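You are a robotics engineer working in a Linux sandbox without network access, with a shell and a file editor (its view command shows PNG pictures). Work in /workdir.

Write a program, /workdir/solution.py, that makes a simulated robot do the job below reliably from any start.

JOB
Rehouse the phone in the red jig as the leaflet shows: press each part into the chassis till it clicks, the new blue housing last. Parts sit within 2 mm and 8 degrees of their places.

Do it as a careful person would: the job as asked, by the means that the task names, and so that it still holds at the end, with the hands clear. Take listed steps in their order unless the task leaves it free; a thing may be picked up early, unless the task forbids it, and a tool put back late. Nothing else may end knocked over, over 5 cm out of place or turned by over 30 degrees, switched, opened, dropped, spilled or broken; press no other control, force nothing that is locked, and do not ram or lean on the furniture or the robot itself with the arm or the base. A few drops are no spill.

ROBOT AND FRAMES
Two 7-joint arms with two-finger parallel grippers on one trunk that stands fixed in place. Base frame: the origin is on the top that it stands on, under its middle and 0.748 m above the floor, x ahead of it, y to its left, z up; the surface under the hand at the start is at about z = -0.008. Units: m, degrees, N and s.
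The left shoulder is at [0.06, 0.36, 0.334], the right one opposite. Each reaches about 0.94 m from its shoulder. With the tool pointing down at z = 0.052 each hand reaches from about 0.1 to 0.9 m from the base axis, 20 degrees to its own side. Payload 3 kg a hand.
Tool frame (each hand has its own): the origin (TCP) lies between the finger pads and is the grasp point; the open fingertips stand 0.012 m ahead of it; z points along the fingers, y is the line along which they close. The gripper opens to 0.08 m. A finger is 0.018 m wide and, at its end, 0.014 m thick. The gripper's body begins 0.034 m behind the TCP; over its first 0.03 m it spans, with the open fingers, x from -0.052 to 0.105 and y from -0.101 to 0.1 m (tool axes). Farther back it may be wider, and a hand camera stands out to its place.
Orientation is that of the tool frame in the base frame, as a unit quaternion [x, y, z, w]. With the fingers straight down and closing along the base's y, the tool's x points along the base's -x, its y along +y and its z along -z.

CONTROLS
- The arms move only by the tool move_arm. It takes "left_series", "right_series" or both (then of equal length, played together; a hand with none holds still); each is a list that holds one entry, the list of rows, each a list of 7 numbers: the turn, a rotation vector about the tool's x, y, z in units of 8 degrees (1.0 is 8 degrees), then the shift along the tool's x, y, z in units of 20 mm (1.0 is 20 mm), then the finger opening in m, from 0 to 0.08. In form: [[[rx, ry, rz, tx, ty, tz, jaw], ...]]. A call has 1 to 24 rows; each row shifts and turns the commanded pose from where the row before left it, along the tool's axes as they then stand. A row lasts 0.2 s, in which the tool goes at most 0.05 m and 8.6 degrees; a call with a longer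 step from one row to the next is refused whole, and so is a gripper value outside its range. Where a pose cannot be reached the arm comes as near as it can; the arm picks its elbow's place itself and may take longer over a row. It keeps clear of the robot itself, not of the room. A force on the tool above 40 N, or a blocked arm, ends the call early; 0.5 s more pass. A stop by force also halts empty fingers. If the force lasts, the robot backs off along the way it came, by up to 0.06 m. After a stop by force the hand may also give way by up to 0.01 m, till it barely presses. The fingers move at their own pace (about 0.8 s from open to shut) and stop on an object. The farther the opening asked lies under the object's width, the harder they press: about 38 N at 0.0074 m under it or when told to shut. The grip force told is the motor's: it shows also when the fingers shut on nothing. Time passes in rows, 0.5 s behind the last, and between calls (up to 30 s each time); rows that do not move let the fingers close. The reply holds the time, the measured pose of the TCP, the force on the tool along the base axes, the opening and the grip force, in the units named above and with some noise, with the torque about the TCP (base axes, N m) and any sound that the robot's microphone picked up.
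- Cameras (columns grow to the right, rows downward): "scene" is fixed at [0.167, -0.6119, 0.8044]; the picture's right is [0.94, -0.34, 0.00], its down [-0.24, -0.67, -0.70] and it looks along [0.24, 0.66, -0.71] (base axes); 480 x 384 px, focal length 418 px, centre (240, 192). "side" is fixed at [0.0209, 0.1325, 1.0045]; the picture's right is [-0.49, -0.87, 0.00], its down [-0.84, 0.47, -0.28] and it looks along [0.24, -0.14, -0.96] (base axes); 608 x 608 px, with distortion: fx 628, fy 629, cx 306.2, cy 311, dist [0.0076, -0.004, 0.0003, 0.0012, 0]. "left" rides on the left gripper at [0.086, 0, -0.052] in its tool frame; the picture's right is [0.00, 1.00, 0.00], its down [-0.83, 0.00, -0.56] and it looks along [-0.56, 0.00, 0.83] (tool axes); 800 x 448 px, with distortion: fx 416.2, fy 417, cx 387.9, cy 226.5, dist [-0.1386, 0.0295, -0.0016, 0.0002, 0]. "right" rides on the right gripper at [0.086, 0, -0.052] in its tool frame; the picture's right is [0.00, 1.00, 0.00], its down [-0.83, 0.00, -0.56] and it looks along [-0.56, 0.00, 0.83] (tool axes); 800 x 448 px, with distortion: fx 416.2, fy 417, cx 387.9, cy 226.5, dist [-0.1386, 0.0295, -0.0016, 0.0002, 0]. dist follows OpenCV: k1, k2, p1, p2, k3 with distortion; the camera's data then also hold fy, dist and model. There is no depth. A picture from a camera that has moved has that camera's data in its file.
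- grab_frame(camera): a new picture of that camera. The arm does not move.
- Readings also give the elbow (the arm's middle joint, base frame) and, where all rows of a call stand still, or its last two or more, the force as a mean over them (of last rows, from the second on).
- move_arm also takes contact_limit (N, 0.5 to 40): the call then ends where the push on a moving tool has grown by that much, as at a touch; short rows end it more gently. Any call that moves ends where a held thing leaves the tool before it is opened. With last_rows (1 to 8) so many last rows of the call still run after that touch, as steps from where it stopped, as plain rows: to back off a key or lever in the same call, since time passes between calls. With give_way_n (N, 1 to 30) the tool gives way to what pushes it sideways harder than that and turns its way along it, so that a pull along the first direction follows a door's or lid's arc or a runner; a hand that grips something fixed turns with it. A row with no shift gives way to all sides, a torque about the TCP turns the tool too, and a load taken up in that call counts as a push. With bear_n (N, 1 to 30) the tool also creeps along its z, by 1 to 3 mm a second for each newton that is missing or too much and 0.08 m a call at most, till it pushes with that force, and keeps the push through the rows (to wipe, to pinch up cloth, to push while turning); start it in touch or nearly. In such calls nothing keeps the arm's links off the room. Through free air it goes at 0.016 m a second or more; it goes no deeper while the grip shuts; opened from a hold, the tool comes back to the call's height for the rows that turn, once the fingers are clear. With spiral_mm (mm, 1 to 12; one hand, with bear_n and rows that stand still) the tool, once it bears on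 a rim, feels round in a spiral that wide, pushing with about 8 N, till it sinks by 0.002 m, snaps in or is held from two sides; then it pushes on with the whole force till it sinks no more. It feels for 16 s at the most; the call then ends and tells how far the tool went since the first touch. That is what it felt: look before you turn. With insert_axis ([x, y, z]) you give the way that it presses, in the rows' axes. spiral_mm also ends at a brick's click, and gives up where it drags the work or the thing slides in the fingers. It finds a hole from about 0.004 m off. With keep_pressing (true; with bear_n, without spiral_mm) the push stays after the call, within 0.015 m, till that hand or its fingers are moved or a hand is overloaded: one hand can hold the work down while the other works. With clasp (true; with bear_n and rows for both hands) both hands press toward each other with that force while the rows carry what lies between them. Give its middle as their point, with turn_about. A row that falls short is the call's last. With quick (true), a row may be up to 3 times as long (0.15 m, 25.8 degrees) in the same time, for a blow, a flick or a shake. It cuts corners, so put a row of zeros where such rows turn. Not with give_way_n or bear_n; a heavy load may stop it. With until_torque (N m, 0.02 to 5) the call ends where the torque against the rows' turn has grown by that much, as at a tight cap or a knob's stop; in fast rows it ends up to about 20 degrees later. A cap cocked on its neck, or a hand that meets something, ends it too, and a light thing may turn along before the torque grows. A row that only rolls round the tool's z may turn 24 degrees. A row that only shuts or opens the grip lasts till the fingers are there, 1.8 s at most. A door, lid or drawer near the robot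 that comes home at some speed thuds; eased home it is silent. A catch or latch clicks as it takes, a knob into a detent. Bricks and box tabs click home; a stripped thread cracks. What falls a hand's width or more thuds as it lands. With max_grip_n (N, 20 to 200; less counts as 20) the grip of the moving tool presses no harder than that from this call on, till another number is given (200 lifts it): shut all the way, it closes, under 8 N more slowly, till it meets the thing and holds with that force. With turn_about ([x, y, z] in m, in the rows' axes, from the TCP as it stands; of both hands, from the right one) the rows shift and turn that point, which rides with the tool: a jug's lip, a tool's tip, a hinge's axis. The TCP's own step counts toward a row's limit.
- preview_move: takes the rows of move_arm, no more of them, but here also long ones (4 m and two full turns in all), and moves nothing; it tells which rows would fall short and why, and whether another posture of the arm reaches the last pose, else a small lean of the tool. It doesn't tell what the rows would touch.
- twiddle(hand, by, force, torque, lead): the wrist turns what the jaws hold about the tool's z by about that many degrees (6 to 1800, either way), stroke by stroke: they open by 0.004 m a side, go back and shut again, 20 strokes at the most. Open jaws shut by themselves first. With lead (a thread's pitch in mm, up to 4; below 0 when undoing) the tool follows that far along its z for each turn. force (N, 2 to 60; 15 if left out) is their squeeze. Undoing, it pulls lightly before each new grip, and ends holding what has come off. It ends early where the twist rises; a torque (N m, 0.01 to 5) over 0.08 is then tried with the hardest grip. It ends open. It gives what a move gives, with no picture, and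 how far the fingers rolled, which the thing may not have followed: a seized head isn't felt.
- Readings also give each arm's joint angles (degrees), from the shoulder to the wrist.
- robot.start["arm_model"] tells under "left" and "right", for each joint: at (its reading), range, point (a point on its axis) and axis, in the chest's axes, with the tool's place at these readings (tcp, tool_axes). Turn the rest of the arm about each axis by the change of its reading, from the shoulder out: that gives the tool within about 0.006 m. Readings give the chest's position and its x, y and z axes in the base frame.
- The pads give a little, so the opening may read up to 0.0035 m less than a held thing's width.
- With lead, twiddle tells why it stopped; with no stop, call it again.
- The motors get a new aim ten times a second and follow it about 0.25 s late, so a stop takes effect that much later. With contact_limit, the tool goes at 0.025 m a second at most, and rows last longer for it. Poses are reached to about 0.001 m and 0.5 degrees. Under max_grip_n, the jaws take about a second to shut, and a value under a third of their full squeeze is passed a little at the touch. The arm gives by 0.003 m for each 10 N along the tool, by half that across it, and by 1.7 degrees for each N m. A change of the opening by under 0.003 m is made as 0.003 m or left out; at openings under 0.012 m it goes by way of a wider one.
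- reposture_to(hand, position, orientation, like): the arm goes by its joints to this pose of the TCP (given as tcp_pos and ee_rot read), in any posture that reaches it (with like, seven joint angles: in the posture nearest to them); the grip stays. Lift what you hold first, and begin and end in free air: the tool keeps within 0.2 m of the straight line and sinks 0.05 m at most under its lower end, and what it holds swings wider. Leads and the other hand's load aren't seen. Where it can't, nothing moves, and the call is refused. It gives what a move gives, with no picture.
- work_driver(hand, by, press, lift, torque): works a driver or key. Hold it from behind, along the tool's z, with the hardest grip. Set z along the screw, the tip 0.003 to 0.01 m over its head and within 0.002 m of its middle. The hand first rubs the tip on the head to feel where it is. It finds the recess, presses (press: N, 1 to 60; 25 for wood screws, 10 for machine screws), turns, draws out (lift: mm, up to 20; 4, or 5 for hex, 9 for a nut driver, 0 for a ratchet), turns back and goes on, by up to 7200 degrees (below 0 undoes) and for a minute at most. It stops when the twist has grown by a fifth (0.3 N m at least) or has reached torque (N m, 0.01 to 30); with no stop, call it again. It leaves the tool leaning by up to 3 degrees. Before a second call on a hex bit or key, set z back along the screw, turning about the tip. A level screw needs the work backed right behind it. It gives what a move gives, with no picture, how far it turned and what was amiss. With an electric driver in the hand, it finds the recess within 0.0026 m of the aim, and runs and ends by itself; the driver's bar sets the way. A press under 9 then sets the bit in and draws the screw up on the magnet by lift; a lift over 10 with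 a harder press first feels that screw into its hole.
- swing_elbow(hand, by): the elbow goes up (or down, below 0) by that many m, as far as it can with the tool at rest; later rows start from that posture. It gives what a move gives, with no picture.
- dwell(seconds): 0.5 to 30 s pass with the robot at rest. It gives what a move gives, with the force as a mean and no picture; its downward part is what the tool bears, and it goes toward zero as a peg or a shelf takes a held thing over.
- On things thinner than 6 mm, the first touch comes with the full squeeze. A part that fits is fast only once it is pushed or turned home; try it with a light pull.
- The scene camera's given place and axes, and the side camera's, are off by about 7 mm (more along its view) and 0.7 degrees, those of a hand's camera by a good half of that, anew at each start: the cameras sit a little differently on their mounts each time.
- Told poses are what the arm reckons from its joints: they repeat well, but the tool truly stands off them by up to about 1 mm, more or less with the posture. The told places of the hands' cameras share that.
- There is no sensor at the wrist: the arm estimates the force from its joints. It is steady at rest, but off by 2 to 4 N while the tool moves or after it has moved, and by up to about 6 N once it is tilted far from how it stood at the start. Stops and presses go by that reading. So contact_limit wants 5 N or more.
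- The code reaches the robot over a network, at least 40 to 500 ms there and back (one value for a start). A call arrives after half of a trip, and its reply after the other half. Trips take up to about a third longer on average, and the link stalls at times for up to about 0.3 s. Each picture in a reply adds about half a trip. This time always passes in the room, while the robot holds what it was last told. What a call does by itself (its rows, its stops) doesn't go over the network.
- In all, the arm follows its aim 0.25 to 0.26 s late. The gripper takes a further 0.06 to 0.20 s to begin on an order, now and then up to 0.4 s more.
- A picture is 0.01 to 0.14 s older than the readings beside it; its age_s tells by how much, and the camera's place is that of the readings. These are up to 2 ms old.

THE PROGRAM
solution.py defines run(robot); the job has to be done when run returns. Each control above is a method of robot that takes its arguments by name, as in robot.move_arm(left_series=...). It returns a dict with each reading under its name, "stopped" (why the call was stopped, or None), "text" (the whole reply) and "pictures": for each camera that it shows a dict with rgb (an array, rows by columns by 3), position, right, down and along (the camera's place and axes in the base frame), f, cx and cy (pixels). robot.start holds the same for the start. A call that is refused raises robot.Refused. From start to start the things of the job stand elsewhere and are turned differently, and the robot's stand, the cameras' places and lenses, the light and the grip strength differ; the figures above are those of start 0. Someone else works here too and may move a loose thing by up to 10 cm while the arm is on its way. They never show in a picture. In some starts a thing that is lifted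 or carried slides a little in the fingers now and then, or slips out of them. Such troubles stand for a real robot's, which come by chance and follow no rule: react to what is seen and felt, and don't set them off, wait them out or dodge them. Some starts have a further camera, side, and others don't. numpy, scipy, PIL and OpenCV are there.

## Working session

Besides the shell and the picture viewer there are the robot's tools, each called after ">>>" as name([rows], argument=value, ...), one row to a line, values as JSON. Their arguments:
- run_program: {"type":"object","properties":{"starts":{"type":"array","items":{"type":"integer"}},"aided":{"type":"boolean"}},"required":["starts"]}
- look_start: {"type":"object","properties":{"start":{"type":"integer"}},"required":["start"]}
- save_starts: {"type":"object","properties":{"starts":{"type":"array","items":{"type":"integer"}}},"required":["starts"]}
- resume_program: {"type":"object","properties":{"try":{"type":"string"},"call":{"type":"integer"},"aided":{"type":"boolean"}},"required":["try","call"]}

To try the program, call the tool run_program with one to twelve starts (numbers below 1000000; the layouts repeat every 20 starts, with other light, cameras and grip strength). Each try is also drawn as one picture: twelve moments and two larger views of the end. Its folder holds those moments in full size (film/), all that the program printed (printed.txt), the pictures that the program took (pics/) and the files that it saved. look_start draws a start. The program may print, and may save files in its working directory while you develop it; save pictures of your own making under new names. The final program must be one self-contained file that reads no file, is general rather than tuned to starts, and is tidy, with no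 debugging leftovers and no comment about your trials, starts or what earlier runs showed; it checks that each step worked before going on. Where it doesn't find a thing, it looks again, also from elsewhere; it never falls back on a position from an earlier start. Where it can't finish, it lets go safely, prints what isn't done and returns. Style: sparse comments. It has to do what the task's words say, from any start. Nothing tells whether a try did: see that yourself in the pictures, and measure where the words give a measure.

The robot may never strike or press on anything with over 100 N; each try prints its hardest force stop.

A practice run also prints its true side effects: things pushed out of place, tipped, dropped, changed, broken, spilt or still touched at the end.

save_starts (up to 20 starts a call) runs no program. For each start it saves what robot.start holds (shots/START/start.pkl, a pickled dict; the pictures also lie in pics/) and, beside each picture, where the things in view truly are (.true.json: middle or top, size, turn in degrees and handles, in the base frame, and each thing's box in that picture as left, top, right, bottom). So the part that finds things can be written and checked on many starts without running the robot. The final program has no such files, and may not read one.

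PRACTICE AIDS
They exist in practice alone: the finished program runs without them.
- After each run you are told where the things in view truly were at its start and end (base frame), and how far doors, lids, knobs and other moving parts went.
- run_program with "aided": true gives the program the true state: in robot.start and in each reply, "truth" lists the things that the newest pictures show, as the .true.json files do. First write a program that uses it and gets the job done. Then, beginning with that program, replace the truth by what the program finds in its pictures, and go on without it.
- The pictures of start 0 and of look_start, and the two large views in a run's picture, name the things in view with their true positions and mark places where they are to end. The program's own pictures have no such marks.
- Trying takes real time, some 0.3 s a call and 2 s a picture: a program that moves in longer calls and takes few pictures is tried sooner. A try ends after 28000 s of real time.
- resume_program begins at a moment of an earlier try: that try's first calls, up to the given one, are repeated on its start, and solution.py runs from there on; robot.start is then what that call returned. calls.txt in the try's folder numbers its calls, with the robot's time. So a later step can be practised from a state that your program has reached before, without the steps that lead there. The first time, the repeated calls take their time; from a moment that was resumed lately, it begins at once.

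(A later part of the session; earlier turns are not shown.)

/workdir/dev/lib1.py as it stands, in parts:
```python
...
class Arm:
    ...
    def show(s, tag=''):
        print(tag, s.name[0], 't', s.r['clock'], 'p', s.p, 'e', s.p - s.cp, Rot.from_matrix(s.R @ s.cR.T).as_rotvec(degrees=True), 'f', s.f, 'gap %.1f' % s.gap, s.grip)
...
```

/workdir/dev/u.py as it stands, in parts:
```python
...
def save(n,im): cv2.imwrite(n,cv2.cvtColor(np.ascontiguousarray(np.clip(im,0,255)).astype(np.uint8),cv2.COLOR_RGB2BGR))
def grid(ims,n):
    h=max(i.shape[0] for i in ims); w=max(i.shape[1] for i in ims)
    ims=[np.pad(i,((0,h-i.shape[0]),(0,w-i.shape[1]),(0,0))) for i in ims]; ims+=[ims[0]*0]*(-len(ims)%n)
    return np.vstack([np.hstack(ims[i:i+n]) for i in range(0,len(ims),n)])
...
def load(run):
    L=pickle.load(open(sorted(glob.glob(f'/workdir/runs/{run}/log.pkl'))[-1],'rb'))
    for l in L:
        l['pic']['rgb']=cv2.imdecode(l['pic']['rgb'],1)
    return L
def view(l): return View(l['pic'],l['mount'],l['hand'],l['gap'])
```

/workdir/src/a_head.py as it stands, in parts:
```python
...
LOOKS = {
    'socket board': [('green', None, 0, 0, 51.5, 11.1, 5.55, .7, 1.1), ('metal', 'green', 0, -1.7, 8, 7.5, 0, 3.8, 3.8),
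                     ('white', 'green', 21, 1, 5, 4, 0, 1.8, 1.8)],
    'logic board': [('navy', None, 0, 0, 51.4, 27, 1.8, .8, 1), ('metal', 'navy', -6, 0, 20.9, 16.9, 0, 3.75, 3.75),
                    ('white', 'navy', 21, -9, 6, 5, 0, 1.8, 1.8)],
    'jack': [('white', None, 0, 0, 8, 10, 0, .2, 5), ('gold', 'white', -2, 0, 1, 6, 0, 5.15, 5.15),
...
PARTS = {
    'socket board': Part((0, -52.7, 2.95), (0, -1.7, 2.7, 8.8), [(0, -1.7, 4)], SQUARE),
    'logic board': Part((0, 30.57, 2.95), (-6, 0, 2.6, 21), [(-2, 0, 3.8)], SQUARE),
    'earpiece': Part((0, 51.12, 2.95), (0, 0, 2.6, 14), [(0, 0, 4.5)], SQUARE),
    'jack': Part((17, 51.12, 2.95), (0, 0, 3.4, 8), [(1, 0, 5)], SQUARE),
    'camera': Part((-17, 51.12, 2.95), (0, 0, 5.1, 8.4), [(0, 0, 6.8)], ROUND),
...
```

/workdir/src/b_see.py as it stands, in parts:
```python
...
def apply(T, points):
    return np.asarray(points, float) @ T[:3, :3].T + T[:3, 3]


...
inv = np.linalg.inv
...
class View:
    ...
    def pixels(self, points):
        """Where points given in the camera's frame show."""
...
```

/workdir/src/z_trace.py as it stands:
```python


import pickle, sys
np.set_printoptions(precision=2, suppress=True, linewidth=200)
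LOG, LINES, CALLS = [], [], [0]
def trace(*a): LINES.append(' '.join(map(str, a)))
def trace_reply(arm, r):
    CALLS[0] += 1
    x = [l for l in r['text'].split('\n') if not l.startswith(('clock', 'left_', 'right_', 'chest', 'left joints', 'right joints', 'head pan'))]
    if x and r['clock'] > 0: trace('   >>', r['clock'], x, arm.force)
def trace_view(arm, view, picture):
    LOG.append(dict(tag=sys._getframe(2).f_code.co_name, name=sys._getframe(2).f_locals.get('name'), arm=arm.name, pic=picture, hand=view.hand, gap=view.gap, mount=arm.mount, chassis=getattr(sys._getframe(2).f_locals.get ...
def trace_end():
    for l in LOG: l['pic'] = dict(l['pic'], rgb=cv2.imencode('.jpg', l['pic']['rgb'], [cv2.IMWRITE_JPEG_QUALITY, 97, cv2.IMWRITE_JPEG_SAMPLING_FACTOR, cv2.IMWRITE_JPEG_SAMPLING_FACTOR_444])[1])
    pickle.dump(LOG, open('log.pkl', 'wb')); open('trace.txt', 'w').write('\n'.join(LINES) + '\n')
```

```bash
cd /workdir; tail -n +14 runs/012_start3/trace.txt
```

```text
== socket board
  sight 0.6 [179.9  177.93   9.53 -96.39] [0.94 0.73] z over jig 3.68
   settle 9 [-0.01 -0.23  0.27] [-0.16 -0.21  0.03]
  grip gap 8.0 [1.  1.  0.2] [0.65 0.31 0.23]
  held gap 8.0 [-0.23 -0.46 -0.   -0.07  0.    0.  ] [0.57]
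  chassis [-1.03 -0.23 -0.17 -0.05] [0.93] held [-0.16 -0.63 -0.   -0.66] [0.53]
   settle 9 [ 0.1  -0.01  0.07] [-0.31 -0.11 -0.21]
  hover chassis [-0.25 -0.9   0.    0.22] [0.33] held [-0.15 -0.19 -0.   -0.69] [0.67]
   settle 3 [ 0.1  -0.01  0.07] [-0.21 -0.01 -0.3 ]
  down [ 0.02  0.21  1.8  -0.07 -0.1   0.01] [-0.4 -0.4  3.2]
  inspect [ 0.17  0.04  1.72  0.29 -0.03  0.4 ] [0.74 0.79] chassis [ 0.21  0.19 -0.19  0.19] [0.95]
   >> 114.4 ['heard: snap'] [0.9 2.  0.8]
  press 4 ['heard: snap']
  inspect [ 0.02 -0.15  0.69 -0.06  0.65 -4.35] [0.71 0.93] chassis [ 0.09  0.11  0.33 -0.19] [0.96]
== logic board
  sight 0.79 [ 311.45 -122.96    9.58  -63.57] [0.94 0.94] z over jig 3.76
   settle 7 [-0.06 -0.25 -0.06] [ 0.11  0.08 -0.02]
  grip gap 20.0 [0.5 0.3 4.5] [ 0.43 -0.02  0.18]
  held gap 20.0 [ 0.13 -0.75 -0.   -1.27  0.    0.  ] [0.76]
  chassis [ 0.05 -0.07 -0.   -0.01] [0.92] held [-0.02 -0.04 -0.   -0.05] [0.79]
   settle 9 [0.05 0.01 0.11] [ 0.28 -0.24 -0.11]
  hover chassis [-0.12 -0.38  0.01  0.05] [0.64] held [-0.16 -0.55 -0.    1.2 ] [0.83]
   settle 3 [0.05 0.01 0.11] [-0.33 -0.06 -0.01]
  down [ 0.06  0.32  1.51 -0.11 -0.05 -0.  ] [0.5 1.4 2. ]
  inspect [0.1  0.16 1.44 0.14 0.1  1.47] [0.9  0.76] chassis [-0.05 -0.06  0.04  0.02] [0.87]
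   >> 169.1 ['stops so far: 1, the hardest at 40 N', 'stopped in row 6 (right hand): the force on the tool passed its limit at 40 N (the readings are from after the stop); the commanded pose is now the measured one'] [0.8 1.5 0.9]
   >> 170.3 ['stops so far: 1, the hardest at 40 N'] [0.8 1.4 1.1]
   >> 174.0 ['heard: snap', 'stops so far: 1, the hardest at 40 N'] [ 0.8  1.1 -0.6]
  press 7 ['heard: snap']
   >> 175.2 ['stops so far: 1, the hardest at 40 N'] [0.7 1.6 0.1]
   >> 176.8 ['stops so far: 1, the hardest at 40 N'] [ 0.6 -0.2 -0.4]
   >> 178.4 ['stops so far: 1, the hardest at 40 N'] [ 0.2  1.3 -0.7]
  inspect [ 0.04 -0.39  0.47 -0.15 -0.24 -0.34] [0.8  0.93] chassis [-0.84  0.07 -0.05 -0.01] [0.98]
== earpiece
   >> 179.4 ['stops so far: 1, the hardest at 40 N'] [-0.2  1.   0.9]
   >> 181.6 ['stops so far: 1, the hardest at 40 N'] [1.2 0.7 0.9]
   >> 183.2 ['stops so far: 1, the hardest at 40 N'] [1.  1.2 0.2]
  sight 0.73 [ 285.44  137.75    8.98 -100.51] [0.91 0.96] z over jig 3.17
   >> 184.6 ['stops so far: 1, the hardest at 40 N'] [1.  0.7 0.4]
   >> 186.3 ['stops so far: 1, the hardest at 40 N'] [1.  1.1 0. ]
   >> 187.3 ['stops so far: 1, the hardest at 40 N'] [ 1.2  1.3 -0.2]
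   >> 188.3 ['stops so far: 1, the hardest at 40 N'] [ 0.9  1.1 -0.3]
   >> 189.3 ['stops so far: 1, the hardest at 40 N'] [ 0.8  1.2 -0.8]
   >> 190.4 ['stops so far: 1, the hardest at 40 N'] [ 0.9  0.9 -0.9]
   >> 191.4 ['stops so far: 1, the hardest at 40 N'] [ 0.7  1.2 -0.5]
   >> 192.4 ['stops so far: 1, the hardest at 40 N'] [ 0.6  1.2 -0.7]
   >> 193.4 ['stops so far: 1, the hardest at 40 N'] [ 1.   1.1 -0.7]
   >> 194.4 ['stops so far: 1, the hardest at 40 N'] [ 1.2  1.1 -0.6]
   >> 195.4 ['stops so far: 1, the hardest at 40 N'] [ 1.   1.3 -0.2]
   >> 196.5 ['stops so far: 1, the hardest at 40 N'] [ 1.1  1.2 -0.2]
   settle 9 [-0.24 -0.09  0.04] [-0.11  0.42  0.08]
   >> 198.7 ['stops so far: 1, the hardest at 40 N'] [ 1.8  0.9 -0.2]
  grip gap 13.2 [ 1.8  0.9 -0.2] [ 0.1   0.34 -0.32]
   >> 200.4 ['stops so far: 1, the hardest at 40 N'] [1.  1.5 0.5]
  held gap 13.2 [-0.24  0.95  0.   -0.18  0.    0.  ] [0.9]
   >> 203.0 ['stops so far: 1, the hardest at 40 N'] [0.9 1.6 1.4]
  chassis [ 0.25 -0.02  0.04 -0.01] [0.86] held [-0.02 -0.02  0.   -0.02] [0.9]
   >> 205.2 ['stops so far: 1, the hardest at 40 N'] [1.1 1.4 0.6]
   >> 206.2 ['stops so far: 1, the hardest at 40 N'] [1.  1.6 1. ]
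   >> 207.3 ['stops so far: 1, the hardest at 40 N'] [0.9 1.7 1. ]
   >> 208.3 ['stops so far: 1, the hardest at 40 N'] [0.7 1.8 0.5]
   >> 209.3 ['stops so far: 1, the hardest at 40 N'] [0.3 1.8 0.8]
   >> 210.3 ['stops so far: 1, the hardest at 40 N'] [0.8 1.1 1.3]
   >> 211.4 ['stops so far: 1, the hardest at 40 N'] [0.9 1.  1.2]
   settle 6 [-0.22 -0.25 -0.04] [ 0.   -0.02  0.01]
  hover chassis [ 0.1  -0.46 -0.03 -0.37] [0.7] held [-0.03 -0.06  0.   -0.09] [0.92]
   >> 213.1 ['stops so far: 1, the hardest at 40 N'] [0.5 1.9 0.1]
   >> 214.2 ['stops so far: 1, the hardest at 40 N'] [ 0.   1.7 -0.2]
   >> 215.2 ['stops so far: 1, the hardest at 40 N'] [ 1.1  1.8 -0.2]
   >> 216.2 ['stops so far: 1, the hardest at 40 N'] [ 0.7  1.7 -0.2]
   >> 217.2 ['stops so far: 1, the hardest at 40 N'] [0.5 1.8 0.1]
   settle 3 [-0.22 -0.25 -0.04] [ 0.3   0.09 -0.19]
  down [-0.1  -0.29  1.69  0.04  0.22  0.25] [0.5 1.8 0.1]
   >> 219.2 ['stops so far: 1, the hardest at 40 N'] [-0.1  1.7 -0.1]
   >> 220.6 ['stops so far: 1, the hardest at 40 N'] [ 1.8  2.6 -0.2]
   >> 222.2 ['stops so far: 1, the hardest at 40 N'] [ 1.4  1.1 -1.2]
   >> 223.8 ['stops so far: 1, the hardest at 40 N'] [1.2 0.9 1.1]
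  inspect [ 0.04  0.29  0.48 -1.   -0.83  0.33] [0.88 0.71] chassis [-0.13 -0.65 -0.06  0.02] [0.93]
   >> 225.8 ['stops so far: 1, the hardest at 40 N'] [0.4 1.8 0.3]
   >> 228.8 ['stops so far: 1, the hardest at 40 N'] [1.2 1.5 0.8]
   >> 232.4 ['stops so far: 1, the hardest at 40 N'] [0.7 1.1 0.7]
   >> 236.6 ['stops so far: 1, the hardest at 40 N'] [ 1.3  1.3 -0.1]
  press 10 []
   >> 237.8 ['stops so far: 1, the hardest at 40 N'] [0.1 1.9 0.7]
   >> 239.4 ['stops so far: 1, the hardest at 40 N'] [0.6 1.2 0.2]
   >> 241.0 ['stops so far: 1, the hardest at 40 N'] [ 0.7  1.3 -0.1]
  inspect [ 0.08  1.4  -1.21 -3.46 -2.74 -9.58] [0.57 0.36] chassis [ 0.19 -0.15  0.06  0.38] [0.95]
== jack
   >> 242.2 ['stops so far: 1, the hardest at 40 N'] [ 1.   0.  -0.5]
   >> 244.1 ['stops so far: 1, the hardest at 40 N'] [0.8 0.8 0.2]
   >> 245.7 ['stops so far: 1, the hardest at 40 N'] [0.5 0.5 0.4]
  sight 0.91 [278.58  88.42   9.   -95.59] [0.96 1.  ] z over jig 3.15
   >> 247.7 ['stops so far: 1, the hardest at 40 N'] [0.1 1.4 0.3]
   >> 249.2 ['stops so far: 1, the hardest at 40 N'] [1.3 0.6 0.7]
   >> 250.2 ['stops so far: 1, the hardest at 40 N'] [1.3 0.7 0.9]
   >> 251.2 ['stops so far: 1, the hardest at 40 N'] [ 1.4 -0.1  0.2]
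   >> 252.3 ['stops so far: 1, the hardest at 40 N'] [1.3 0.  0.2]
   >> 253.3 ['stops so far: 1, the hardest at 40 N'] [0.5 0.2 0.6]
   >> 254.3 ['stops so far: 1, the hardest at 40 N'] [ 0.4 -0.2  0.3]
   >> 255.3 ['stops so far: 1, the hardest at 40 N'] [0.3 0.1 0.1]
   >> 256.4 ['stops so far: 1, the hardest at 40 N'] [ 0.4  0.9 -0.4]
   >> 257.4 ['stops so far: 1, the hardest at 40 N'] [ 0.4  0.8 -0.5]
   >> 258.4 ['stops so far: 1, the hardest at 40 N'] [ 0.4  0.8 -0.4]
   >> 259.4 ['stops so far: 1, the hardest at 40 N'] [ 0.3  0.8 -0.3]
   settle 9 [-0.34  0.13 -0.09] [0.23 0.33 0.2 ]
   >> 261.8 ['stops so far: 1, the hardest at 40 N'] [ 1.   0.8 -0.5]
  grip gap 6.8 [ 1.   0.8 -0.5] [ 0.7 -0.8  0.5]
   >> 263.4 ['stops so far: 1, the hardest at 40 N'] [0.5 0.2 0.2]
  held gap 6.8 [ 0.74 -0.43 -0.    0.01  0.    0.  ] [0.96]
   >> 265.8 ['stops so far: 1, the hardest at 40 N'] [0.9 1.8 1.1]
  chassis [-0.07  0.21 -0.13 -0.02] [0.82] held [-0.    0.03 -0.   -0.01] [1.]
   >> 268.0 ['stops so far: 1, the hardest at 40 N'] [0.3 0.5 0.6]
   >> 269.0 ['stops so far: 1, the hardest at 40 N'] [1.3 0.6 0.8]
   >> 270.0 ['stops so far: 1, the hardest at 40 N'] [1.3 0.2 0.8]
   >> 271.0 ['stops so far: 1, the hardest at 40 N'] [1.2 0.5 0.9]
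   >> 272.0 ['stops so far: 1, the hardest at 40 N'] [1.4 0.5 1. ]
   >> 273.0 ['stops so far: 1, the hardest at 40 N'] [1.2 0.5 0.8]
   >> 274.1 ['stops so far: 1, the hardest at 40 N'] [1.2 0.4 0.7]
   >> 275.2 ['stops so far: 1, the hardest at 40 N'] [1.2 0.5 0.7]
   >> 276.2 ['stops so far: 1, the hardest at 40 N'] [1.3 0.5 0.6]
   >> 277.2 ['stops so far: 1, the hardest at 40 N'] [0.5 0.9 1. ]
   >> 278.2 ['stops so far: 1, the hardest at 40 N'] [0.7 1.2 0.9]
   settle 9 [-0.   -0.25  0.16] [0.05 0.05 0.07]
  hover chassis [-0.04 -0.16  0.   -0.07] [0.63] held [ 0.01  0.05 -0.   -0.03] [1.]
   >> 279.8 ['stops so far: 1, the hardest at 40 N'] [1.  0.6 0.2]
   >> 280.8 ['stops so far: 1, the hardest at 40 N'] [1.  0.6 0.3]
   >> 281.8 ['stops so far: 1, the hardest at 40 N'] [0.9 0.6 0.4]
   >> 282.8 ['stops so far: 1, the hardest at 40 N'] [1.1 0.9 0.6]
   >> 283.8 ['stops so far: 1, the hardest at 40 N'] [1.2 0.8 1. ]
   settle 3 [-0.   -0.25  0.16] [0.05 0.15 0.27]
  down [-0.15 -0.04  1.23 -0.16  0.01  0.25] [1.2 0.8 1. ]
   >> 285.6 ['stops so far: 1, the hardest at 40 N'] [0.9 0.9 0.5]
   >> 287.4 ['stops so far: 1, the hardest at 40 N'] [0.6 2.1 0.9]
   >> 289.0 ['stops so far: 1, the hardest at 40 N'] [0.9 1.3 0.6]
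   >> 290.6 ['stops so far: 1, the hardest at 40 N'] [ 0.8  1.4 -0.5]
  inspect [-0.26 -0.26  1.43 -0.12  0.43 -1.09] [0.98 0.86] chassis [-0.07 -0.29  0.29 -0.08] [0.92]
   >> 292.6 ['stops so far: 1, the hardest at 40 N'] [0.8 0.5 0.8]
   >> 295.6 ['stops so far: 1, the hardest at 40 N'] [-0.5  1.4 -0.6]
   >> 299.2 ['stops so far: 1, the hardest at 40 N'] [ 1.  -0.2  0. ]
   >> 303.4 ['stops so far: 1, the hardest at 40 N'] [0.4 1.9 0.7]
  press 10 []
   >> 304.6 ['stops so far: 1, the hardest at 40 N'] [-0.8  1.5  0.2]
   >> 306.3 ['stops so far: 1, the hardest at 40 N'] [ 0.1  1.  -0.3]
   >> 307.9 ['stops so far: 1, the hardest at 40 N'] [0.1 1.4 0.8]
  inspect [-0.75 -1.13  1.35  0.88  0.82  5.33] [0.25 0.28] chassis [ 0.09  0.12 -0.05 -0.53] [0.96]
== camera
   >> 309.1 ['stops so far: 1, the hardest at 40 N'] [-0.2  1.7 -0.5]
   >> 311.2 ['stops so far: 1, the hardest at 40 N'] [0.6 0.2 0.6]
   >> 312.9 ['stops so far: 1, the hardest at 40 N'] [1.3 1.5 0.4]
  sight 0.82 [292.26 187.36   9.3  -97.93] [0.49 0.92] z over jig 3.34
   >> 314.3 ['stops so far: 1, the hardest at 40 N'] [0.6 0.3 0.9]
   >> 315.9 ['stops so far: 1, the hardest at 40 N'] [1.4 0.4 1. ]
   >> 316.9 ['stops so far: 1, the hardest at 40 N'] [0.8 0.3 0.9]
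   >> 317.9 ['stops so far: 1, the hardest at 40 N'] [1.  0.3 0.8]
   >> 318.9 ['stops so far: 1, the hardest at 40 N'] [1.  0.4 0.9]
   >> 319.9 ['stops so far: 1, the hardest at 40 N'] [1.  0.6 1.3]
   >> 320.9 ['stops so far: 1, the hardest at 40 N'] [-0.1  0.1  0.8]
   >> 321.9 ['stops so far: 1, the hardest at 40 N'] [0.  0.3 0.6]
   >> 322.9 ['stops so far: 1, the hardest at 40 N'] [-0.7 -0.1  0.6]
   >> 324.0 ['stops so far: 1, the hardest at 40 N'] [-0.6  0.   0.5]
   >> 325.0 ['stops so far: 1, the hardest at 40 N'] [-0.7  0.6  0.5]
   >> 326.0 ['stops so far: 1, the hardest at 40 N'] [-0.6  0.5  0.6]
   settle 9 [-0.37 -0.32  0.22] [ 0.05 -0.2  -0.4 ]
   >> 328.2 ['stops so far: 1, the hardest at 40 N'] [-0.6  0.7  0.7]
  grip gap 6.8 [-0.6  0.7  0.7] [ 0.12 -0.28 -0.4 ]
   >> 329.9 ['stops so far: 1, the hardest at 40 N'] [-0.3  1.3  0.2]
  held gap 6.8 [-0.39  0.89  0.    0.27  0.    0.  ] [0.61]
   >> 332.9 ['stops so far: 1, the hardest at 40 N'] [-0.3  0.6  0.7]
  chassis [ 0.32  0.03 -0.   -0.04] [0.82] held [-0.05  0.05 -0.    0.15] [0.59]
   >> 335.1 ['stops so far: 1, the hardest at 40 N'] [ 0.3  0.6 -0.5]
   >> 336.1 ['stops so far: 1, the hardest at 40 N'] [ 0.9  0.1 -0.4]
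   >> 337.1 ['stops so far: 1, the hardest at 40 N'] [ 1.2  0.  -0.5]
   >> 338.1 ['stops so far: 1, the hardest at 40 N'] [ 2.   2.  -0.5]
   >> 339.1 ['stops so far: 1, the hardest at 40 N'] [0.3 0.9 0. ]
   >> 340.1 ['stops so far: 1, the hardest at 40 N'] [0.2 1.2 0.6]
   >> 341.2 ['stops so far: 1, the hardest at 40 N'] [0.7 1.1 0.6]
   >> 342.2 ['stops so far: 1, the hardest at 40 N'] [1.3 1.4 1. ]
   >> 343.2 ['stops so far: 1, the hardest at 40 N'] [0.9 2.6 0.4]
   >> 344.2 ['stops so far: 1, the hardest at 40 N'] [0.6 1.6 0.2]
   >> 345.2 ['stops so far: 1, the hardest at 40 N'] [0.2 1.4 0.1]
   settle 9 [-0.21  0.09 -0.04] [ 0.03 -0.36 -0.7 ]
  hover chassis [ 0.12 -0.32  0.02  0.33] [0.78] held [-0.13  0.09 -0.   -0.01] [0.62]
   >> 347.0 ['stops so far: 1, the hardest at 40 N'] [ 1.1  1.6 -0.5]
   >> 348.0 ['stops so far: 1, the hardest at 40 N'] [ 1.   1.5 -0.6]
   >> 349.0 ['stops so far: 1, the hardest at 40 N'] [0.8 1.3 0.2]
   >> 350.0 ['stops so far: 1, the hardest at 40 N'] [2.1 3.2 0.3]
   >> 351.0 ['stops so far: 1, the hardest at 40 N'] [2.1 3.1 0.1]
   settle 3 [-0.32  0.09 -0.04] [ 0.04  0.16 -0.1 ]
  down [-0.19 -0.04  1.6   0.04  0.32 -0.09] [2.1 3.1 0.1]
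   >> 352.8 ['stops so far: 1, the hardest at 40 N'] [1.1 0.6 0.1]
   >> 354.5 ['stops so far: 1, the hardest at 40 N'] [-0.3  0.7  0.1]
   >> 356.1 ['stops so far: 1, the hardest at 40 N'] [ 1.1  0.8 -0.1]
   >> 357.9 ['stops so far: 1, the hardest at 40 N'] [ 0.3  1.1 -0.5]
  inspect [-0.3   0.46  0.78 -0.42 -0.35  1.34] [0.93 0.86] chassis [0.29 0.16 0.08 0.15] [0.92]
   >> 359.9 ['stops so far: 1, the hardest at 40 N'] [1.1 2.  0.6]
   >> 362.9 ['stops so far: 1, the hardest at 40 N'] [-0.1  1.1 -0.3]
   >> 366.6 ['stops so far: 1, the hardest at 40 N'] [ 0.8  1.3 -0.3]
   >> 370.8 ['stops so far: 1, the hardest at 40 N'] [1.  0.1 0.4]
  press 10 []
   >> 372.0 ['stops so far: 1, the hardest at 40 N'] [ 0.8  1.7 -0.5]
   >> 373.6 ['stops so far: 1, the hardest at 40 N'] [0.4 1.7 0.3]
   >> 375.2 ['stops so far: 1, the hardest at 40 N'] [ 0.4  1.7 -0.1]
  inspect [-0.25  0.18  1.34 -0.58 -0.16  1.09] [0.9  0.88] chassis [-0.57  0.02 -0.34 -0.23] [0.92]
== motor
   >> 376.4 ['stops so far: 1, the hardest at 40 N'] [1.  0.1 1. ]
   >> 378.8 ['stops so far: 1, the hardest at 40 N'] [1.5 0.  0.9]
   >> 380.4 ['stops so far: 1, the hardest at 40 N'] [-1.   0.4  0.6]
  sight 0.87 [238.6  194.96   8.96 -99.61] [1. 1.] z over jig 3.27
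   >> 381.8 ['stops so far: 1, the hardest at 40 N'] [0.9 2.1 0.3]
   >> 383.4 ['stops so far: 1, the hardest at 40 N'] [ 0.4  2.  -0.1]
   >> 384.4 ['stops so far: 1, the hardest at 40 N'] [0.5 0.7 0. ]
   >> 385.4 ['stops so far: 1, the hardest at 40 N'] [ 0.1  0.7 -0.5]
   >> 386.4 ['stops so far: 1, the hardest at 40 N'] [ 0.1  0.7 -0.5]
   >> 387.4 ['stops so far: 1, the hardest at 40 N'] [ 0.1  0.9 -0.1]
   >> 388.4 ['stops so far: 1, the hardest at 40 N'] [0.1 0.8 0. ]
   >> 389.5 ['stops so far: 1, the hardest at 40 N'] [-0.1  1.   0.5]
   >> 390.5 ['stops so far: 1, the hardest at 40 N'] [0.1 1.  0.3]
   >> 391.5 ['stops so far: 1, the hardest at 40 N'] [0.2 0.8 0.4]
   >> 392.5 ['stops so far: 1, the hardest at 40 N'] [0.8 0.4 0.4]
   >> 393.6 ['stops so far: 1, the hardest at 40 N'] [0.5 0.4 0.4]
   settle 9 [-0.24 -0.1   0.15] [ 0.38  0.02 -0.24]
   >> 395.6 ['stops so far: 1, the hardest at 40 N'] [0.4 0.3 0.4]
  grip gap 8.2 [0.4 0.3 0.4] [ 0.3  -0.01 -0.14]
   >> 397.2 ['stops so far: 1, the hardest at 40 N'] [ 0.1  1.  -0.5]
  held gap 8.2 [-0.15 -0.07  0.   -0.    0.    0.  ] [0.46]
   >> 400.4 ['stops so far: 1, the hardest at 40 N'] [0.2 0.9 0.1]
< truncated lines 228-325 >
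... at 40 N'] [0.8 1.1 0.4]
   >> 511.3 ['stops so far: 1, the hardest at 40 N'] [0.1 0.9 0.9]
   >> 512.3 ['stops so far: 1, the hardest at 40 N'] [0.3 0.7 0.2]
   settle 9 [-0.1   0.13  0.26] [-0.09  0.17 -0.25]
   >> 514.5 ['stops so far: 1, the hardest at 40 N'] [0.2 0.6 0.2]
  grip gap 8.4 [0.2 0.6 0.2] [-0.01  0.13 -0.15]
   >> 516.1 ['stops so far: 1, the hardest at 40 N'] [0.2 0.9 0.2]
  held gap 8.4 [-0.16  0.27  0.   -0.62  0.    0.  ] [0.99]
   >> 519.1 ['stops so far: 1, the hardest at 40 N'] [0.3 0.7 0.5]
  chassis [ 0.14  0.1  -0.2  -0.01] [0.76] held [ 0.01 -0.    0.   -0.01] [1.]
   >> 521.3 ['stops so far: 1, the hardest at 40 N'] [ 0.2  2.  -0.1]
   >> 522.3 ['stops so far: 1, the hardest at 40 N'] [ 0.3  1.8 -0.1]
   >> 523.3 ['stops so far: 1, the hardest at 40 N'] [ 0.4  2.1 -0.3]
   >> 524.4 ['stops so far: 1, the hardest at 40 N'] [ 1.   1.2 -0.1]
   >> 525.4 ['stops so far: 1, the hardest at 40 N'] [0.9 1.  0.1]
   >> 526.4 ['stops so far: 1, the hardest at 40 N'] [ 0.6  1.6 -0.1]
   >> 527.4 ['stops so far: 1, the hardest at 40 N'] [ 0.3  2.1 -0.2]
   >> 528.4 ['stops so far: 1, the hardest at 40 N'] [ 1.1  1.2 -0.6]
   >> 529.4 ['stops so far: 1, the hardest at 40 N'] [ 0.1  0.8 -0.8]
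   >> 530.4 ['stops so far: 1, the hardest at 40 N'] [ 0.3  0.6 -1. ]
   >> 531.4 ['stops so far: 1, the hardest at 40 N'] [0.5 0.9 0.2]
   settle 9 [-0.13 -0.01  0.19] [-0.55 -0.12 -0.29]
  hover chassis [-0.15  0.39  0.01  0.18] [0.41] held [ 0.05 -0.04  0.    0.06] [0.94]
   >> 533.2 ['stops so far: 1, the hardest at 40 N'] [0.8 0.7 0.5]
   >> 534.2 ['stops so far: 1, the hardest at 40 N'] [ 1.3 -0.2 -0.7]
   >> 535.2 ['stops so far: 1, the hardest at 40 N'] [ 0.9 -0.1 -0.8]
   >> 536.2 ['stops so far: 1, the hardest at 40 N'] [ 0.5 -0.3 -0.8]
   >> 537.2 ['stops so far: 1, the hardest at 40 N'] [ 0.9  0.2 -0.2]
   settle 3 [-0.13 -0.01  0.19] [0.54 0.1  0.32]
  down [-0.1  -0.55  1.19 -0.19  0.13  0.01] [ 0.9  0.2 -0.2]
   >> 539.1 ['stops so far: 1, the hardest at 40 N'] [0.5 0.4 0. ]
   >> 540.7 ['stops so far: 1, the hardest at 40 N'] [ 0.3  1.2 -0.2]
   >> 542.5 ['stops so far: 1, the hardest at 40 N'] [ 1.3  0.9 -0.8]
   >> 544.1 ['stops so far: 1, the hardest at 40 N'] [ 0.9  1.1 -0.3]
  inspect [-0.02 -0.08 -0.67 -0.24  0.47  0.07] [0.73 0.91] chassis [-0.21 -0.74  0.41  0.3 ] [0.72]
   >> 546.0 ['stops so far: 1, the hardest at 40 N'] [1.1 0.6 0.1]
   >> 549.6 ['stops so far: 1, the hardest at 40 N'] [ 0.   0.8 -0.1]
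   >> 553.2 ['stops so far: 1, the hardest at 40 N'] [0.6 1.8 1. ]
   >> 557.5 ['stops so far: 1, the hardest at 40 N'] [0.  1.  0.4]
  press 10 []
   >> 558.7 ['stops so far: 1, the hardest at 40 N'] [-0.7  0.9 -0.3]
   >> 560.4 ['stops so far: 1, the hardest at 40 N'] [-0.6  0.3  0.3]
   >> 562.0 ['stops so far: 1, the hardest at 40 N'] [0.1 1.4 0.3]
  inspect [ 0.06 -1.96 -0.56  1.01  0.09  0.09] [0.79 0.86] chassis [ 0.02 -0.17 -0.24 -0.03] [0.76]
== battery
   >> 564.2 ['stops so far: 1, the hardest at 40 N'] [0.4 0.9 0.7]
   >> 568.0 ['stops so far: 1, the hardest at 40 N'] [0.3 0.5 0.6]
   >> 571.8 ['stops so far: 1, the hardest at 40 N'] [0.4 3.1 0.8]
   >> 573.6 ['stops so far: 1, the hardest at 40 N'] [-1.1  1.5  1. ]
   >> 575.9 ['stops so far: 1, the hardest at 40 N'] [-0.4  2.1  2.3]
   >> 577.5 ['stops so far: 1, the hardest at 40 N'] [-0.7  1.   1.4]
  sight 0.89 [ 198.77 -187.67    9.64  -60.48] [0.96 0.93] z over jig 3.71
   >> 578.9 ['stops so far: 1, the hardest at 40 N'] [-1.1  1.4  1. ]
   >> 580.3 ['stops so far: 1, the hardest at 40 N'] [-1.6  0.8  2.6]
   >> 581.3 ['stops so far: 1, the hardest at 40 N'] [-0.4  1.4  1.8]
   >> 582.3 ['stops so far: 1, the hardest at 40 N'] [-0.2  1.6  1.7]
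   >> 583.3 ['stops so far: 1, the hardest at 40 N'] [-0.4  1.4  1.9]
   >> 584.3 ['stops so far: 1, the hardest at 40 N'] [0.4 3.1 0.8]
   >> 585.4 ['stops so far: 1, the hardest at 40 N'] [0.3 2.5 1. ]
   >> 586.4 ['stops so far: 1, the hardest at 40 N'] [0.3 2.4 1.1]
   >> 587.5 ['stops so far: 1, the hardest at 40 N'] [-0.5  2.2  1.6]
   >> 588.5 ['stops so far: 1, the hardest at 40 N'] [-0.1  2.8  2.1]
   >> 589.5 ['stops so far: 1, the hardest at 40 N'] [0.6 2.2 1.3]
   >> 590.5 ['stops so far: 1, the hardest at 40 N'] [0.7 2.4 1.3]
   settle 9 [ 0.11  0.03 -0.03] [0.35 0.14 0.54]
   >> 592.7 ['stops so far: 1, the hardest at 40 N'] [0.1 2.3 0.8]
  grip gap 39.2 [0.1 2.3 0.8] [ 0.29  0.25 -0.36]
   >> 594.3 ['stops so far: 1, the hardest at 40 N'] [-1.   1.4 -0.9]
  held gap 39.2 [-0.28  1.54  0.    0.82  0.    0.  ] [0.75]
   >> 597.7 ['stops so far: 1, the hardest at 40 N'] [-0.7  0.3  1.7]
  chassis [ 1.05  0.33  0.69 -0.03] [0.63] held [0.08 0.08 0.   0.09] [0.77]
   >> 599.9 ['stops so far: 1, the hardest at 40 N'] [0.2 0.7 2.2]
   >> 600.9 ['stops so far: 1, the hardest at 40 N'] [0.9 1.6 2.7]
   >> 601.9 ['stops so far: 1, the hardest at 40 N'] [0.6 1.6 2.5]
   >> 602.9 ['stops so far: 1, the hardest at 40 N'] [-0.1  1.5  2.7]
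   >> 603.9 ['stops so far: 1, the hardest at 40 N'] [-0.1  1.6  2.1]
   >> 605.0 ['stops so far: 1, the hardest at 40 N'] [-0.3  1.6  2.1]
   >> 606.0 ['stops so far: 1, the hardest at 40 N'] [-0.4  1.   1.5]
   >> 607.0 ['stops so far: 1, the hardest at 40 N'] [0.  1.3 1.5]
   >> 608.0 ['stops so far: 1, the hardest at 40 N'] [0.2 1.2 1.8]
   >> 609.0 ['stops so far: 1, the hardest at 40 N'] [-1.6  1.   1.1]
   >> 610.0 ['stops so far: 1, the hardest at 40 N'] [-1.1  2.4  0.5]
   settle 9 [ 0.   -0.03  0.08] [-0.42 -0.3   0.03]
  hover chassis [-0.2   0.01 -0.   -0.03] [0.32] held [ 0.07 -0.04  0.   -0.05] [0.76]
   >> 611.6 ['stops so far: 1, the hardest at 40 N'] [-2.1  3.7  1.6]
   >> 612.6 ['stops so far: 1, the hardest at 40 N'] [1.1 2.5 1.6]
   >> 613.7 ['stops so far: 1, the hardest at 40 N'] [1.2 2.6 1.5]
   >> 614.7 ['stops so far: 1, the hardest at 40 N'] [3.  3.6 1.5]
   >> 615.7 ['stops so far: 1, the hardest at 40 N'] [3.  3.6 1.4]
   settle 3 [ 0.   -0.14  0.08] [-0.24 -0.1   0.33]
  down [ 0.11  0.25  1.17 -0.08 -0.01  0.14] [3.  3.6 1.4]
   >> 617.9 ['stops so far: 1, the hardest at 40 N'] [-1.2  2.4  1.4]
   >> 619.3 ['stops so far: 1, the hardest at 40 N'] [-1.7  2.9  1.2]
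   >> 620.9 ['stops so far: 1, the hardest at 40 N'] [0.5 3.4 0.1]
   >> 622.5 ['stops so far: 1, the hardest at 40 N'] [-0.7  0.3  1.5]
  inspect [-0.3  -0.44  1.23 -0.27 -0.21 -0.12] [0.87 0.98] chassis [ 0.41  0.01 -0.13  0.12] [0.64]
   >> 624.5 ['stops so far: 1, the hardest at 40 N'] [-1.7  1.8  1.8]
   >> 627.5 ['stops so far: 1, the hardest at 40 N'] [-1.5  0.3 -0.1]
   >> 631.2 ['stops so far: 1, the hardest at 40 N'] [-0.4  1.6  1.6]
   >> 635.4 ['stops so far: 1, the hardest at 40 N'] [0.7 2.4 0.5]
  press 10 []
   >> 636.6 ['stops so far: 1, the hardest at 40 N'] [-0.5  2.1  0.4]
   >> 638.2 ['stops so far: 1, the hardest at 40 N'] [-0.1  1.6  1.6]
   >> 639.8 ['stops so far: 1, the hardest at 40 N'] [0.1 3.  0.5]
  inspect [-0.55  0.35  0.12 -0.04 -0.19  0.7 ] [0.93 0.93] chassis [ 0.19  0.55  0.12 -0.1 ] [0.67]
== shield
   >> 640.9 ['stops so far: 1, the hardest at 40 N'] [0.  1.8 1.6]
   >> 642.9 ['stops so far: 1, the hardest at 40 N'] [-1.4  1.3 -0.4]
   >> 644.5 ['stops so far: 1, the hardest at 40 N'] [-0.3  2.4  1. ]
  sight 0.77 [ 258.87 -153.6     9.87  -58.58] [0.99 1.  ] z over jig 3.26
   >> 646.0 ['stops so far: 1, the hardest at 40 N'] [-1.3  1.2  2.6]
   >> 647.6 ['stops so far: 1, the hardest at 40 N'] [-0.7  2.   1. ]
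   >> 648.6 ['stops so far: 1, the hardest at 40 N'] [-0.7  1.8  0.9]
   >> 649.6 ['stops so far: 1, the hardest at 40 N'] [-0.2  2.4  1.3]
   >> 650.7 ['stops so far: 1, the hardest at 40 N'] [-0.3  2.4  1.4]
   >> 651.7 ['stops so far: 1, the hardest at 40 N'] [-1.4  0.2  1.7]
   >> 652.7 ['stops so far: 1, the hardest at 40 N'] [-1.2  0.1  1.7]
   >> 653.7 ['stops so far: 1, the hardest at 40 N'] [-0.8  0.3  0.7]
   >> 654.7 ['stops so far: 1, the hardest at 40 N'] [-0.6  1.2  1.2]
   >> 655.7 ['stops so far: 1, the hardest at 40 N'] [-0.6  1.3  1. ]
   >> 656.7 ['stops so far: 1, the hardest at 40 N'] [-0.6  1.1  0.8]
   >> 657.8 ['stops so far: 1, the hardest at 40 N'] [-0.2  1.   2.2]
   settle 9 [ 0.08  0.14 -0.05] [-0.54 -0.49 -0.03]
   >> 660.2 ['stops so far: 1, the hardest at 40 N'] [-0.1  0.7  2.2]
  grip gap 50.8 [-0.1  0.7  2.2] [-0.48 -0.42  0.07]
   >> 661.8 ['stops so far: 1, the hardest at 40 N'] [0.4 1.2 1.2]
  held gap 50.8 [ 0.41  0.36 -0.    0.27  0.    0.  ] [0.92]
   >> 664.6 ['stops so far: 1, the hardest at 40 N'] [-0.3  1.8  2.2]
  chassis [ 0.04 -0.4   0.14  0.08] [0.56] held [ 0.01 -0.07 -0.    0.01] [0.86]
   >> 666.6 ['stops so far: 1, the hardest at 40 N'] [0.3 1.2 0. ]
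   >> 667.6 ['stops so far: 1, the hardest at 40 N'] [-0.2  1.2  0. ]
   >> 668.6 ['stops so far: 1, the hardest at 40 N'] [-0.2  0.8  1.1]
   >> 669.6 ['stops so far: 1, the hardest at 40 N'] [-0.8  1.5  0.1]
   >> 670.6 ['stops so far: 1, the hardest at 40 N'] [-0.7  1.3 -0.1]
   >> 671.6 ['stops so far: 1, the hardest at 40 N'] [-0.7  1.4  0.1]
   >> 672.6 ['stops so far: 1, the hardest at 40 N'] [-1.2  1.9  0.1]
   >> 673.6 ['stops so far: 1, the hardest at 40 N'] [-0.7  1.8  1.7]
   >> 674.7 ['stops so far: 1, the hardest at 40 N'] [-0.4  1.7  0.9]
   >> 675.7 ['stops so far: 1, the hardest at 40 N'] [-1.7  1.5  0.8]
   >> 676.7 ['stops so far: 1, the hardest at 40 N'] [-0.7  1.3  1.3]
   settle 9 [ 0.15 -0.03 -0.17] [-0.64 -0.49  0.38]
  hover chassis [0.13 0.   0.01 0.19] [0.26] held [ 0.04 -0.08 -0.    0.03] [0.79]
   >> 678.3 ['stops so far: 1, the hardest at 40 N'] [-0.3  1.7  1.1]
   >> 679.3 ['stops so far: 1, the hardest at 40 N'] [-0.3  1.5  1.2]
   >> 680.3 ['stops so far: 1, the hardest at 40 N'] [-0.1  1.4  0.9]
   >> 681.3 ['stops so far: 1, the hardest at 40 N'] [-0.1  1.6  1.2]
   >> 682.3 ['stops so far: 1, the hardest at 40 N'] [-0.4  1.6  1. ]
   settle 3 [ 0.15 -0.03 -0.17] [-0.05  0.02  0.18]
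  down [-0.01  0.05  1.32  0.17 -0.15  0.02] [-0.4  1.6  1. ]
   >> 684.1 ['stops so far: 1, the hardest at 40 N'] [-0.2  1.4  1.2]
   >> 685.5 ['stops so far: 1, the hardest at 40 N'] [-0.1  1.9  0.2]
   >> 687.1 ['stops so far: 1, the hardest at 40 N'] [-0.2  0.5  0.7]
   >> 688.7 ['stops so far: 1, the hardest at 40 N'] [-1.1  1.5  1.5]
  inspect [ 0.06  0.32  0.16  0.02 -0.23 -0.07] [0.7  0.86] chassis [ 0.17 -0.08  0.11 -0.22] [0.55]
   >> 690.7 ['stops so far: 1, the hardest at 40 N'] [-2.6  1.5  0.8]
   >> 693.7 ['stops so far: 1, the hardest at 40 N'] [1.4 1.5 1.5]
   >> 697.4 ['heard: snap', 'stops so far: 1, the hardest at 40 N'] [-2.1  2.2  0.7]
  press 7 ['heard: snap']
   >> 698.6 ['stops so far: 1, the hardest at 40 N'] [-0.8  1.  -0.3]
   >> 700.2 ['stops so far: 1, the hardest at 40 N'] [0.8 0.4 1.4]
   >> 701.7 ['stops so far: 1, the hardest at 40 N'] [0.  1.4 2. ]
  inspect [-0.34  0.69 -1.75 -0.77 -0.32  2.06] [0.77 0.76] chassis [-0.13 -0.61  0.19 -0.04] [0.52]
== housing
   >> 702.7 ['stops so far: 1, the hardest at 40 N'] [-0.5 -0.7  1.5]
   >> 705.1 ['stops so far: 1, the hardest at 40 N'] [0.6 1.5 0.6]
   >> 706.8 ['stops so far: 1, the hardest at 40 N'] [-1.5  1.6  1.2]
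  sight 0.65 [ 298.55 -239.14    9.55  -62.65] [0.78 0.81] z over jig 2.50
   >> 708.2 ['stops so far: 1, the hardest at 40 N'] [0.5 2.  0.7]
   >> 709.6 ['stops so far: 1, the hardest at 40 N'] [1.8 1.4 1.4]
   >> 710.6 ['stops so far: 1, the hardest at 40 N'] [1.7 1.8 1.3]
   >> 711.6 ['stops so far: 1, the hardest at 40 N'] [0.6 2.5 0.3]
   >> 712.6 ['stops so far: 1, the hardest at 40 N'] [0.7 2.6 0.4]
   >> 713.6 ['stops so far: 1, the hardest at 40 N'] [0.5 2.7 0.2]
   >> 714.6 ['stops so far: 1, the hardest at 40 N'] [0.4 2.4 0.4]
   >> 715.6 ['stops so far: 1, the hardest at 40 N'] [-0.2  2.3  1.1]
   >> 716.7 ['stops so far: 1, the hardest at 40 N'] [-1.   2.2  1. ]
   >> 717.7 ['stops so far: 1, the hardest at 40 N'] [-0.7  1.7  0.8]
   >> 718.7 ['stops so far: 1, the hardest at 40 N'] [-0.7  1.8  0.8]
   >> 719.7 ['stops so far: 1, the hardest at 40 N'] [-0.8  1.7  0.7]
   settle 9 [-0.2  -0.17 -0.31] [-0.14  0.14 -0.05]
   >> 721.9 ['stops so far: 1, the hardest at 40 N'] [-0.8  1.5  0.9]
  grip gap 57.4 [-0.8  1.5  0.9] [-0.11  0.1  -0.05]
   >> 723.5 ['stops so far: 1, the hardest at 40 N'] [-1.4  1.  -0.2]
  held gap 57.4 [-0.02  0.36  0.    0.05  0.   -0.  ] [0.8]
   >> 727.6 ['stops so far: 1, the hardest at 40 N'] [-0.9  1.3  2.2]
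  chassis [-0.59  0.19  1.2   0.45] [0.33] held [-0.12 -0.04  0.    0.06] [0.71]
   >> 730.2 ['stops so far: 1, the hardest at 40 N'] [0.6 1.6 2.6]
   >> 731.2 ['stops so far: 1, the hardest at 40 N'] [0.6 2.  2.8]
   >> 732.2 ['stops so far: 1, the hardest at 40 N'] [0.  2.3 2.2]
   >> 733.3 ['stops so far: 1, the hardest at 40 N'] [0.  1.5 3.3]
   >> 734.3 ['stops so far: 1, the hardest at 40 N'] [-0.6  0.2  3.4]
   >> 735.3 ['stops so far: 1, the hardest at 40 N'] [-1.   1.8  1.8]
   >> 736.3 ['stops so far: 1, the hardest at 40 N'] [-1.4  1.5  1.2]
   >> 737.3 ['stops so far: 1, the hardest at 40 N'] [-0.7  0.3  0.1]
   >> 738.4 ['stops so far: 1, the hardest at 40 N'] [-0.5  1.5  0.6]
   >> 739.4 ['stops so far: 1, the hardest at 40 N'] [0.2 1.  0.6]
   >> 740.4 ['stops so far: 1, the hardest at 40 N'] [ 0.8  2.2 -0.5]
   settle 9 [ 0.08 -0.18 -0.3 ] [ 0.19 -0.56 -0.51]
  hover chassis [ 0.17 -0.14 -0.   -0.34] [0.03] held [-0.02 -0.07  0.    0.22] [0.63]
   >> 742.2 ['stops so far: 1, the hardest at 40 N'] [-0.2  1.2  0.3]
   >> 743.2 ['stops so far: 1, the hardest at 40 N'] [-0.8  0.9  1.4]
   >> 744.2 ['stops so far: 1, the hardest at 40 N'] [-0.9  0.8  1.5]
   >> 745.2 ['stops so far: 1, the hardest at 40 N'] [-1.   0.8  1.9]
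   >> 746.2 ['stops so far: 1, the hardest at 40 N'] [-0.7  0.3  1. ]
   settle 3 [ 0.09 -0.18  0.28] [-0.53  0.22 -0.  ]
  down [-0.21  0.54  1.51 -0.28 -0.08  0.18] [-0.7  0.3  1. ]
   >> 748.2 ['stops so far: 1, the hardest at 40 N'] [-0.8  0.4  1.1]
   >> 749.8 ['stops so far: 1, the hardest at 40 N'] [-0.6  1.8  1.4]
   >> 751.5 ['stops so far: 1, the hardest at 40 N'] [-0.6  1.7  0.7]
   >> 753.1 ['stops so far: 1, the hardest at 40 N'] [-0.6  1.   0.3]
  inspect [ 1.65 -0.51 -0.3  -0.01 -0.4  -0.14] [1.   0.96] chassis [-1.23  0.52 -1.13 -0.79] [0.12]
   >> 755.1 ['stops so far: 1, the hardest at 40 N'] [1.2 0.9 0.9]
   >> 758.1 ['stops so far: 1, the hardest at 40 N'] [-1.7  1.8  0.9]
   >> 761.7 ['stops so far: 1, the hardest at 40 N'] [-0.2  1.2  0.3]
   >> 765.9 ['heard: snap', 'stops so far: 1, the hardest at 40 N'] [-0.7  2.3  1.6]
  press 10 ['heard: snap']
   >> 767.2 ['stops so far: 1, the hardest at 40 N'] [-1.4  2.1  0.3]
   >> 768.8 ['stops so far: 1, the hardest at 40 N'] [0.2 2.6 2.1]
   >> 770.3 ['stops so far: 1, the hardest at 40 N'] [0.6 2.5 0. ]
  inspect [ 1.53 -0.44 -0.26  0.01 -0.55 -0.23] [1. 1.] chassis [ 0.26 -0.01 -1.4   0.41] [0.12]
   >> 772.6 ['stops so far: 1, the hardest at 40 N'] [-2.   1.6  0.8]
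   >> 776.4 ['stops so far: 1, the hardest at 40 N'] [0.2 0.8 2. ]
```

```bash
cd /workdir; sed -i "s/'head pan'))/'head pan', 'stops so far'))/" src/z_trace.py; grep -v ">>\|settle" runs/012_start3/trace.txt | sed -n '/== motor/,/== link/p' | grep "==\|down\|inspect\|press"; cat > dev/show.py <<'E'
from u import *
# usage: show.py run tag [k]  -> crops about the seat
L=load(sys.argv[1]); ims=[]
sel=[l for l in L if l['tag']==sys.argv[2] and (len(sys.argv)<5 or l['name'] in sys.argv[4].split(','))][slice(*[int(x) if x else None for x in sys.argv[3].split(':')])]
for l in sel:
    v=view(l); n=l['name']; P=apply(inv(v.camera)@l['chassis'],np.add(PARTS[n].seat,[0,0,2])); u=v.pixels(P)
    w=int((max(LOOKS[n][0][4:6])+22)*416/P[2]); im=cv2.getRectSubPix(l['pic']['rgb'],(w,w*2//3),tuple(map(float,u)))
    im=np.ascontiguousarray(cv2.resize(im,(384,256),interpolation=cv2.INTER_CUBIC)[::-1,::-1]); im=(255*(im/255)**.7).astype(np.uint8); cv2.putText(im,'%s %.0f'%(n,l['t']),(3,14),0,.5,(255,255,0),1); ims.append(im)
save('v/a.png',grid(ims,4))
E
python3 dev/show.py 012_start3 inspect 0:40:2
```

```text
== motor
  down [-0.09  0.05  1.46  0.    0.33  0.25] [0.7 1.3 0.3]
  inspect [-0.14 -0.13  1.19  0.   -0.08  0.73] [0.91 0.97] chassis [-0.12 -0.19  0.01  0.44] [0.9]
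  press 10 []
  inspect [ 0.54  0.29 -0.5  -0.   -0.09  2.44] [0.53 0.49] chassis [-0.15 -0.09 -0.1  -0.09] [0.91]
== loudspeaker
  down [ 0.01 -0.06  1.87 -0.22  0.21  0.14] [0.7 1.1 0.6]
  inspect [ 0.32  0.3   1.07 -0.63 -1.14 -0.92] [0.8  0.85] chassis [-0.16  0.05  0.14  0.03] [0.87]
  press 4 ['heard: snap']
  inspect [ 0.15 -0.25  0.24 -0.16  0.13 -1.03] [0.9  0.82] chassis [ 0.22  0.72 -0.11 -0.22] [0.88]
== link strip
```

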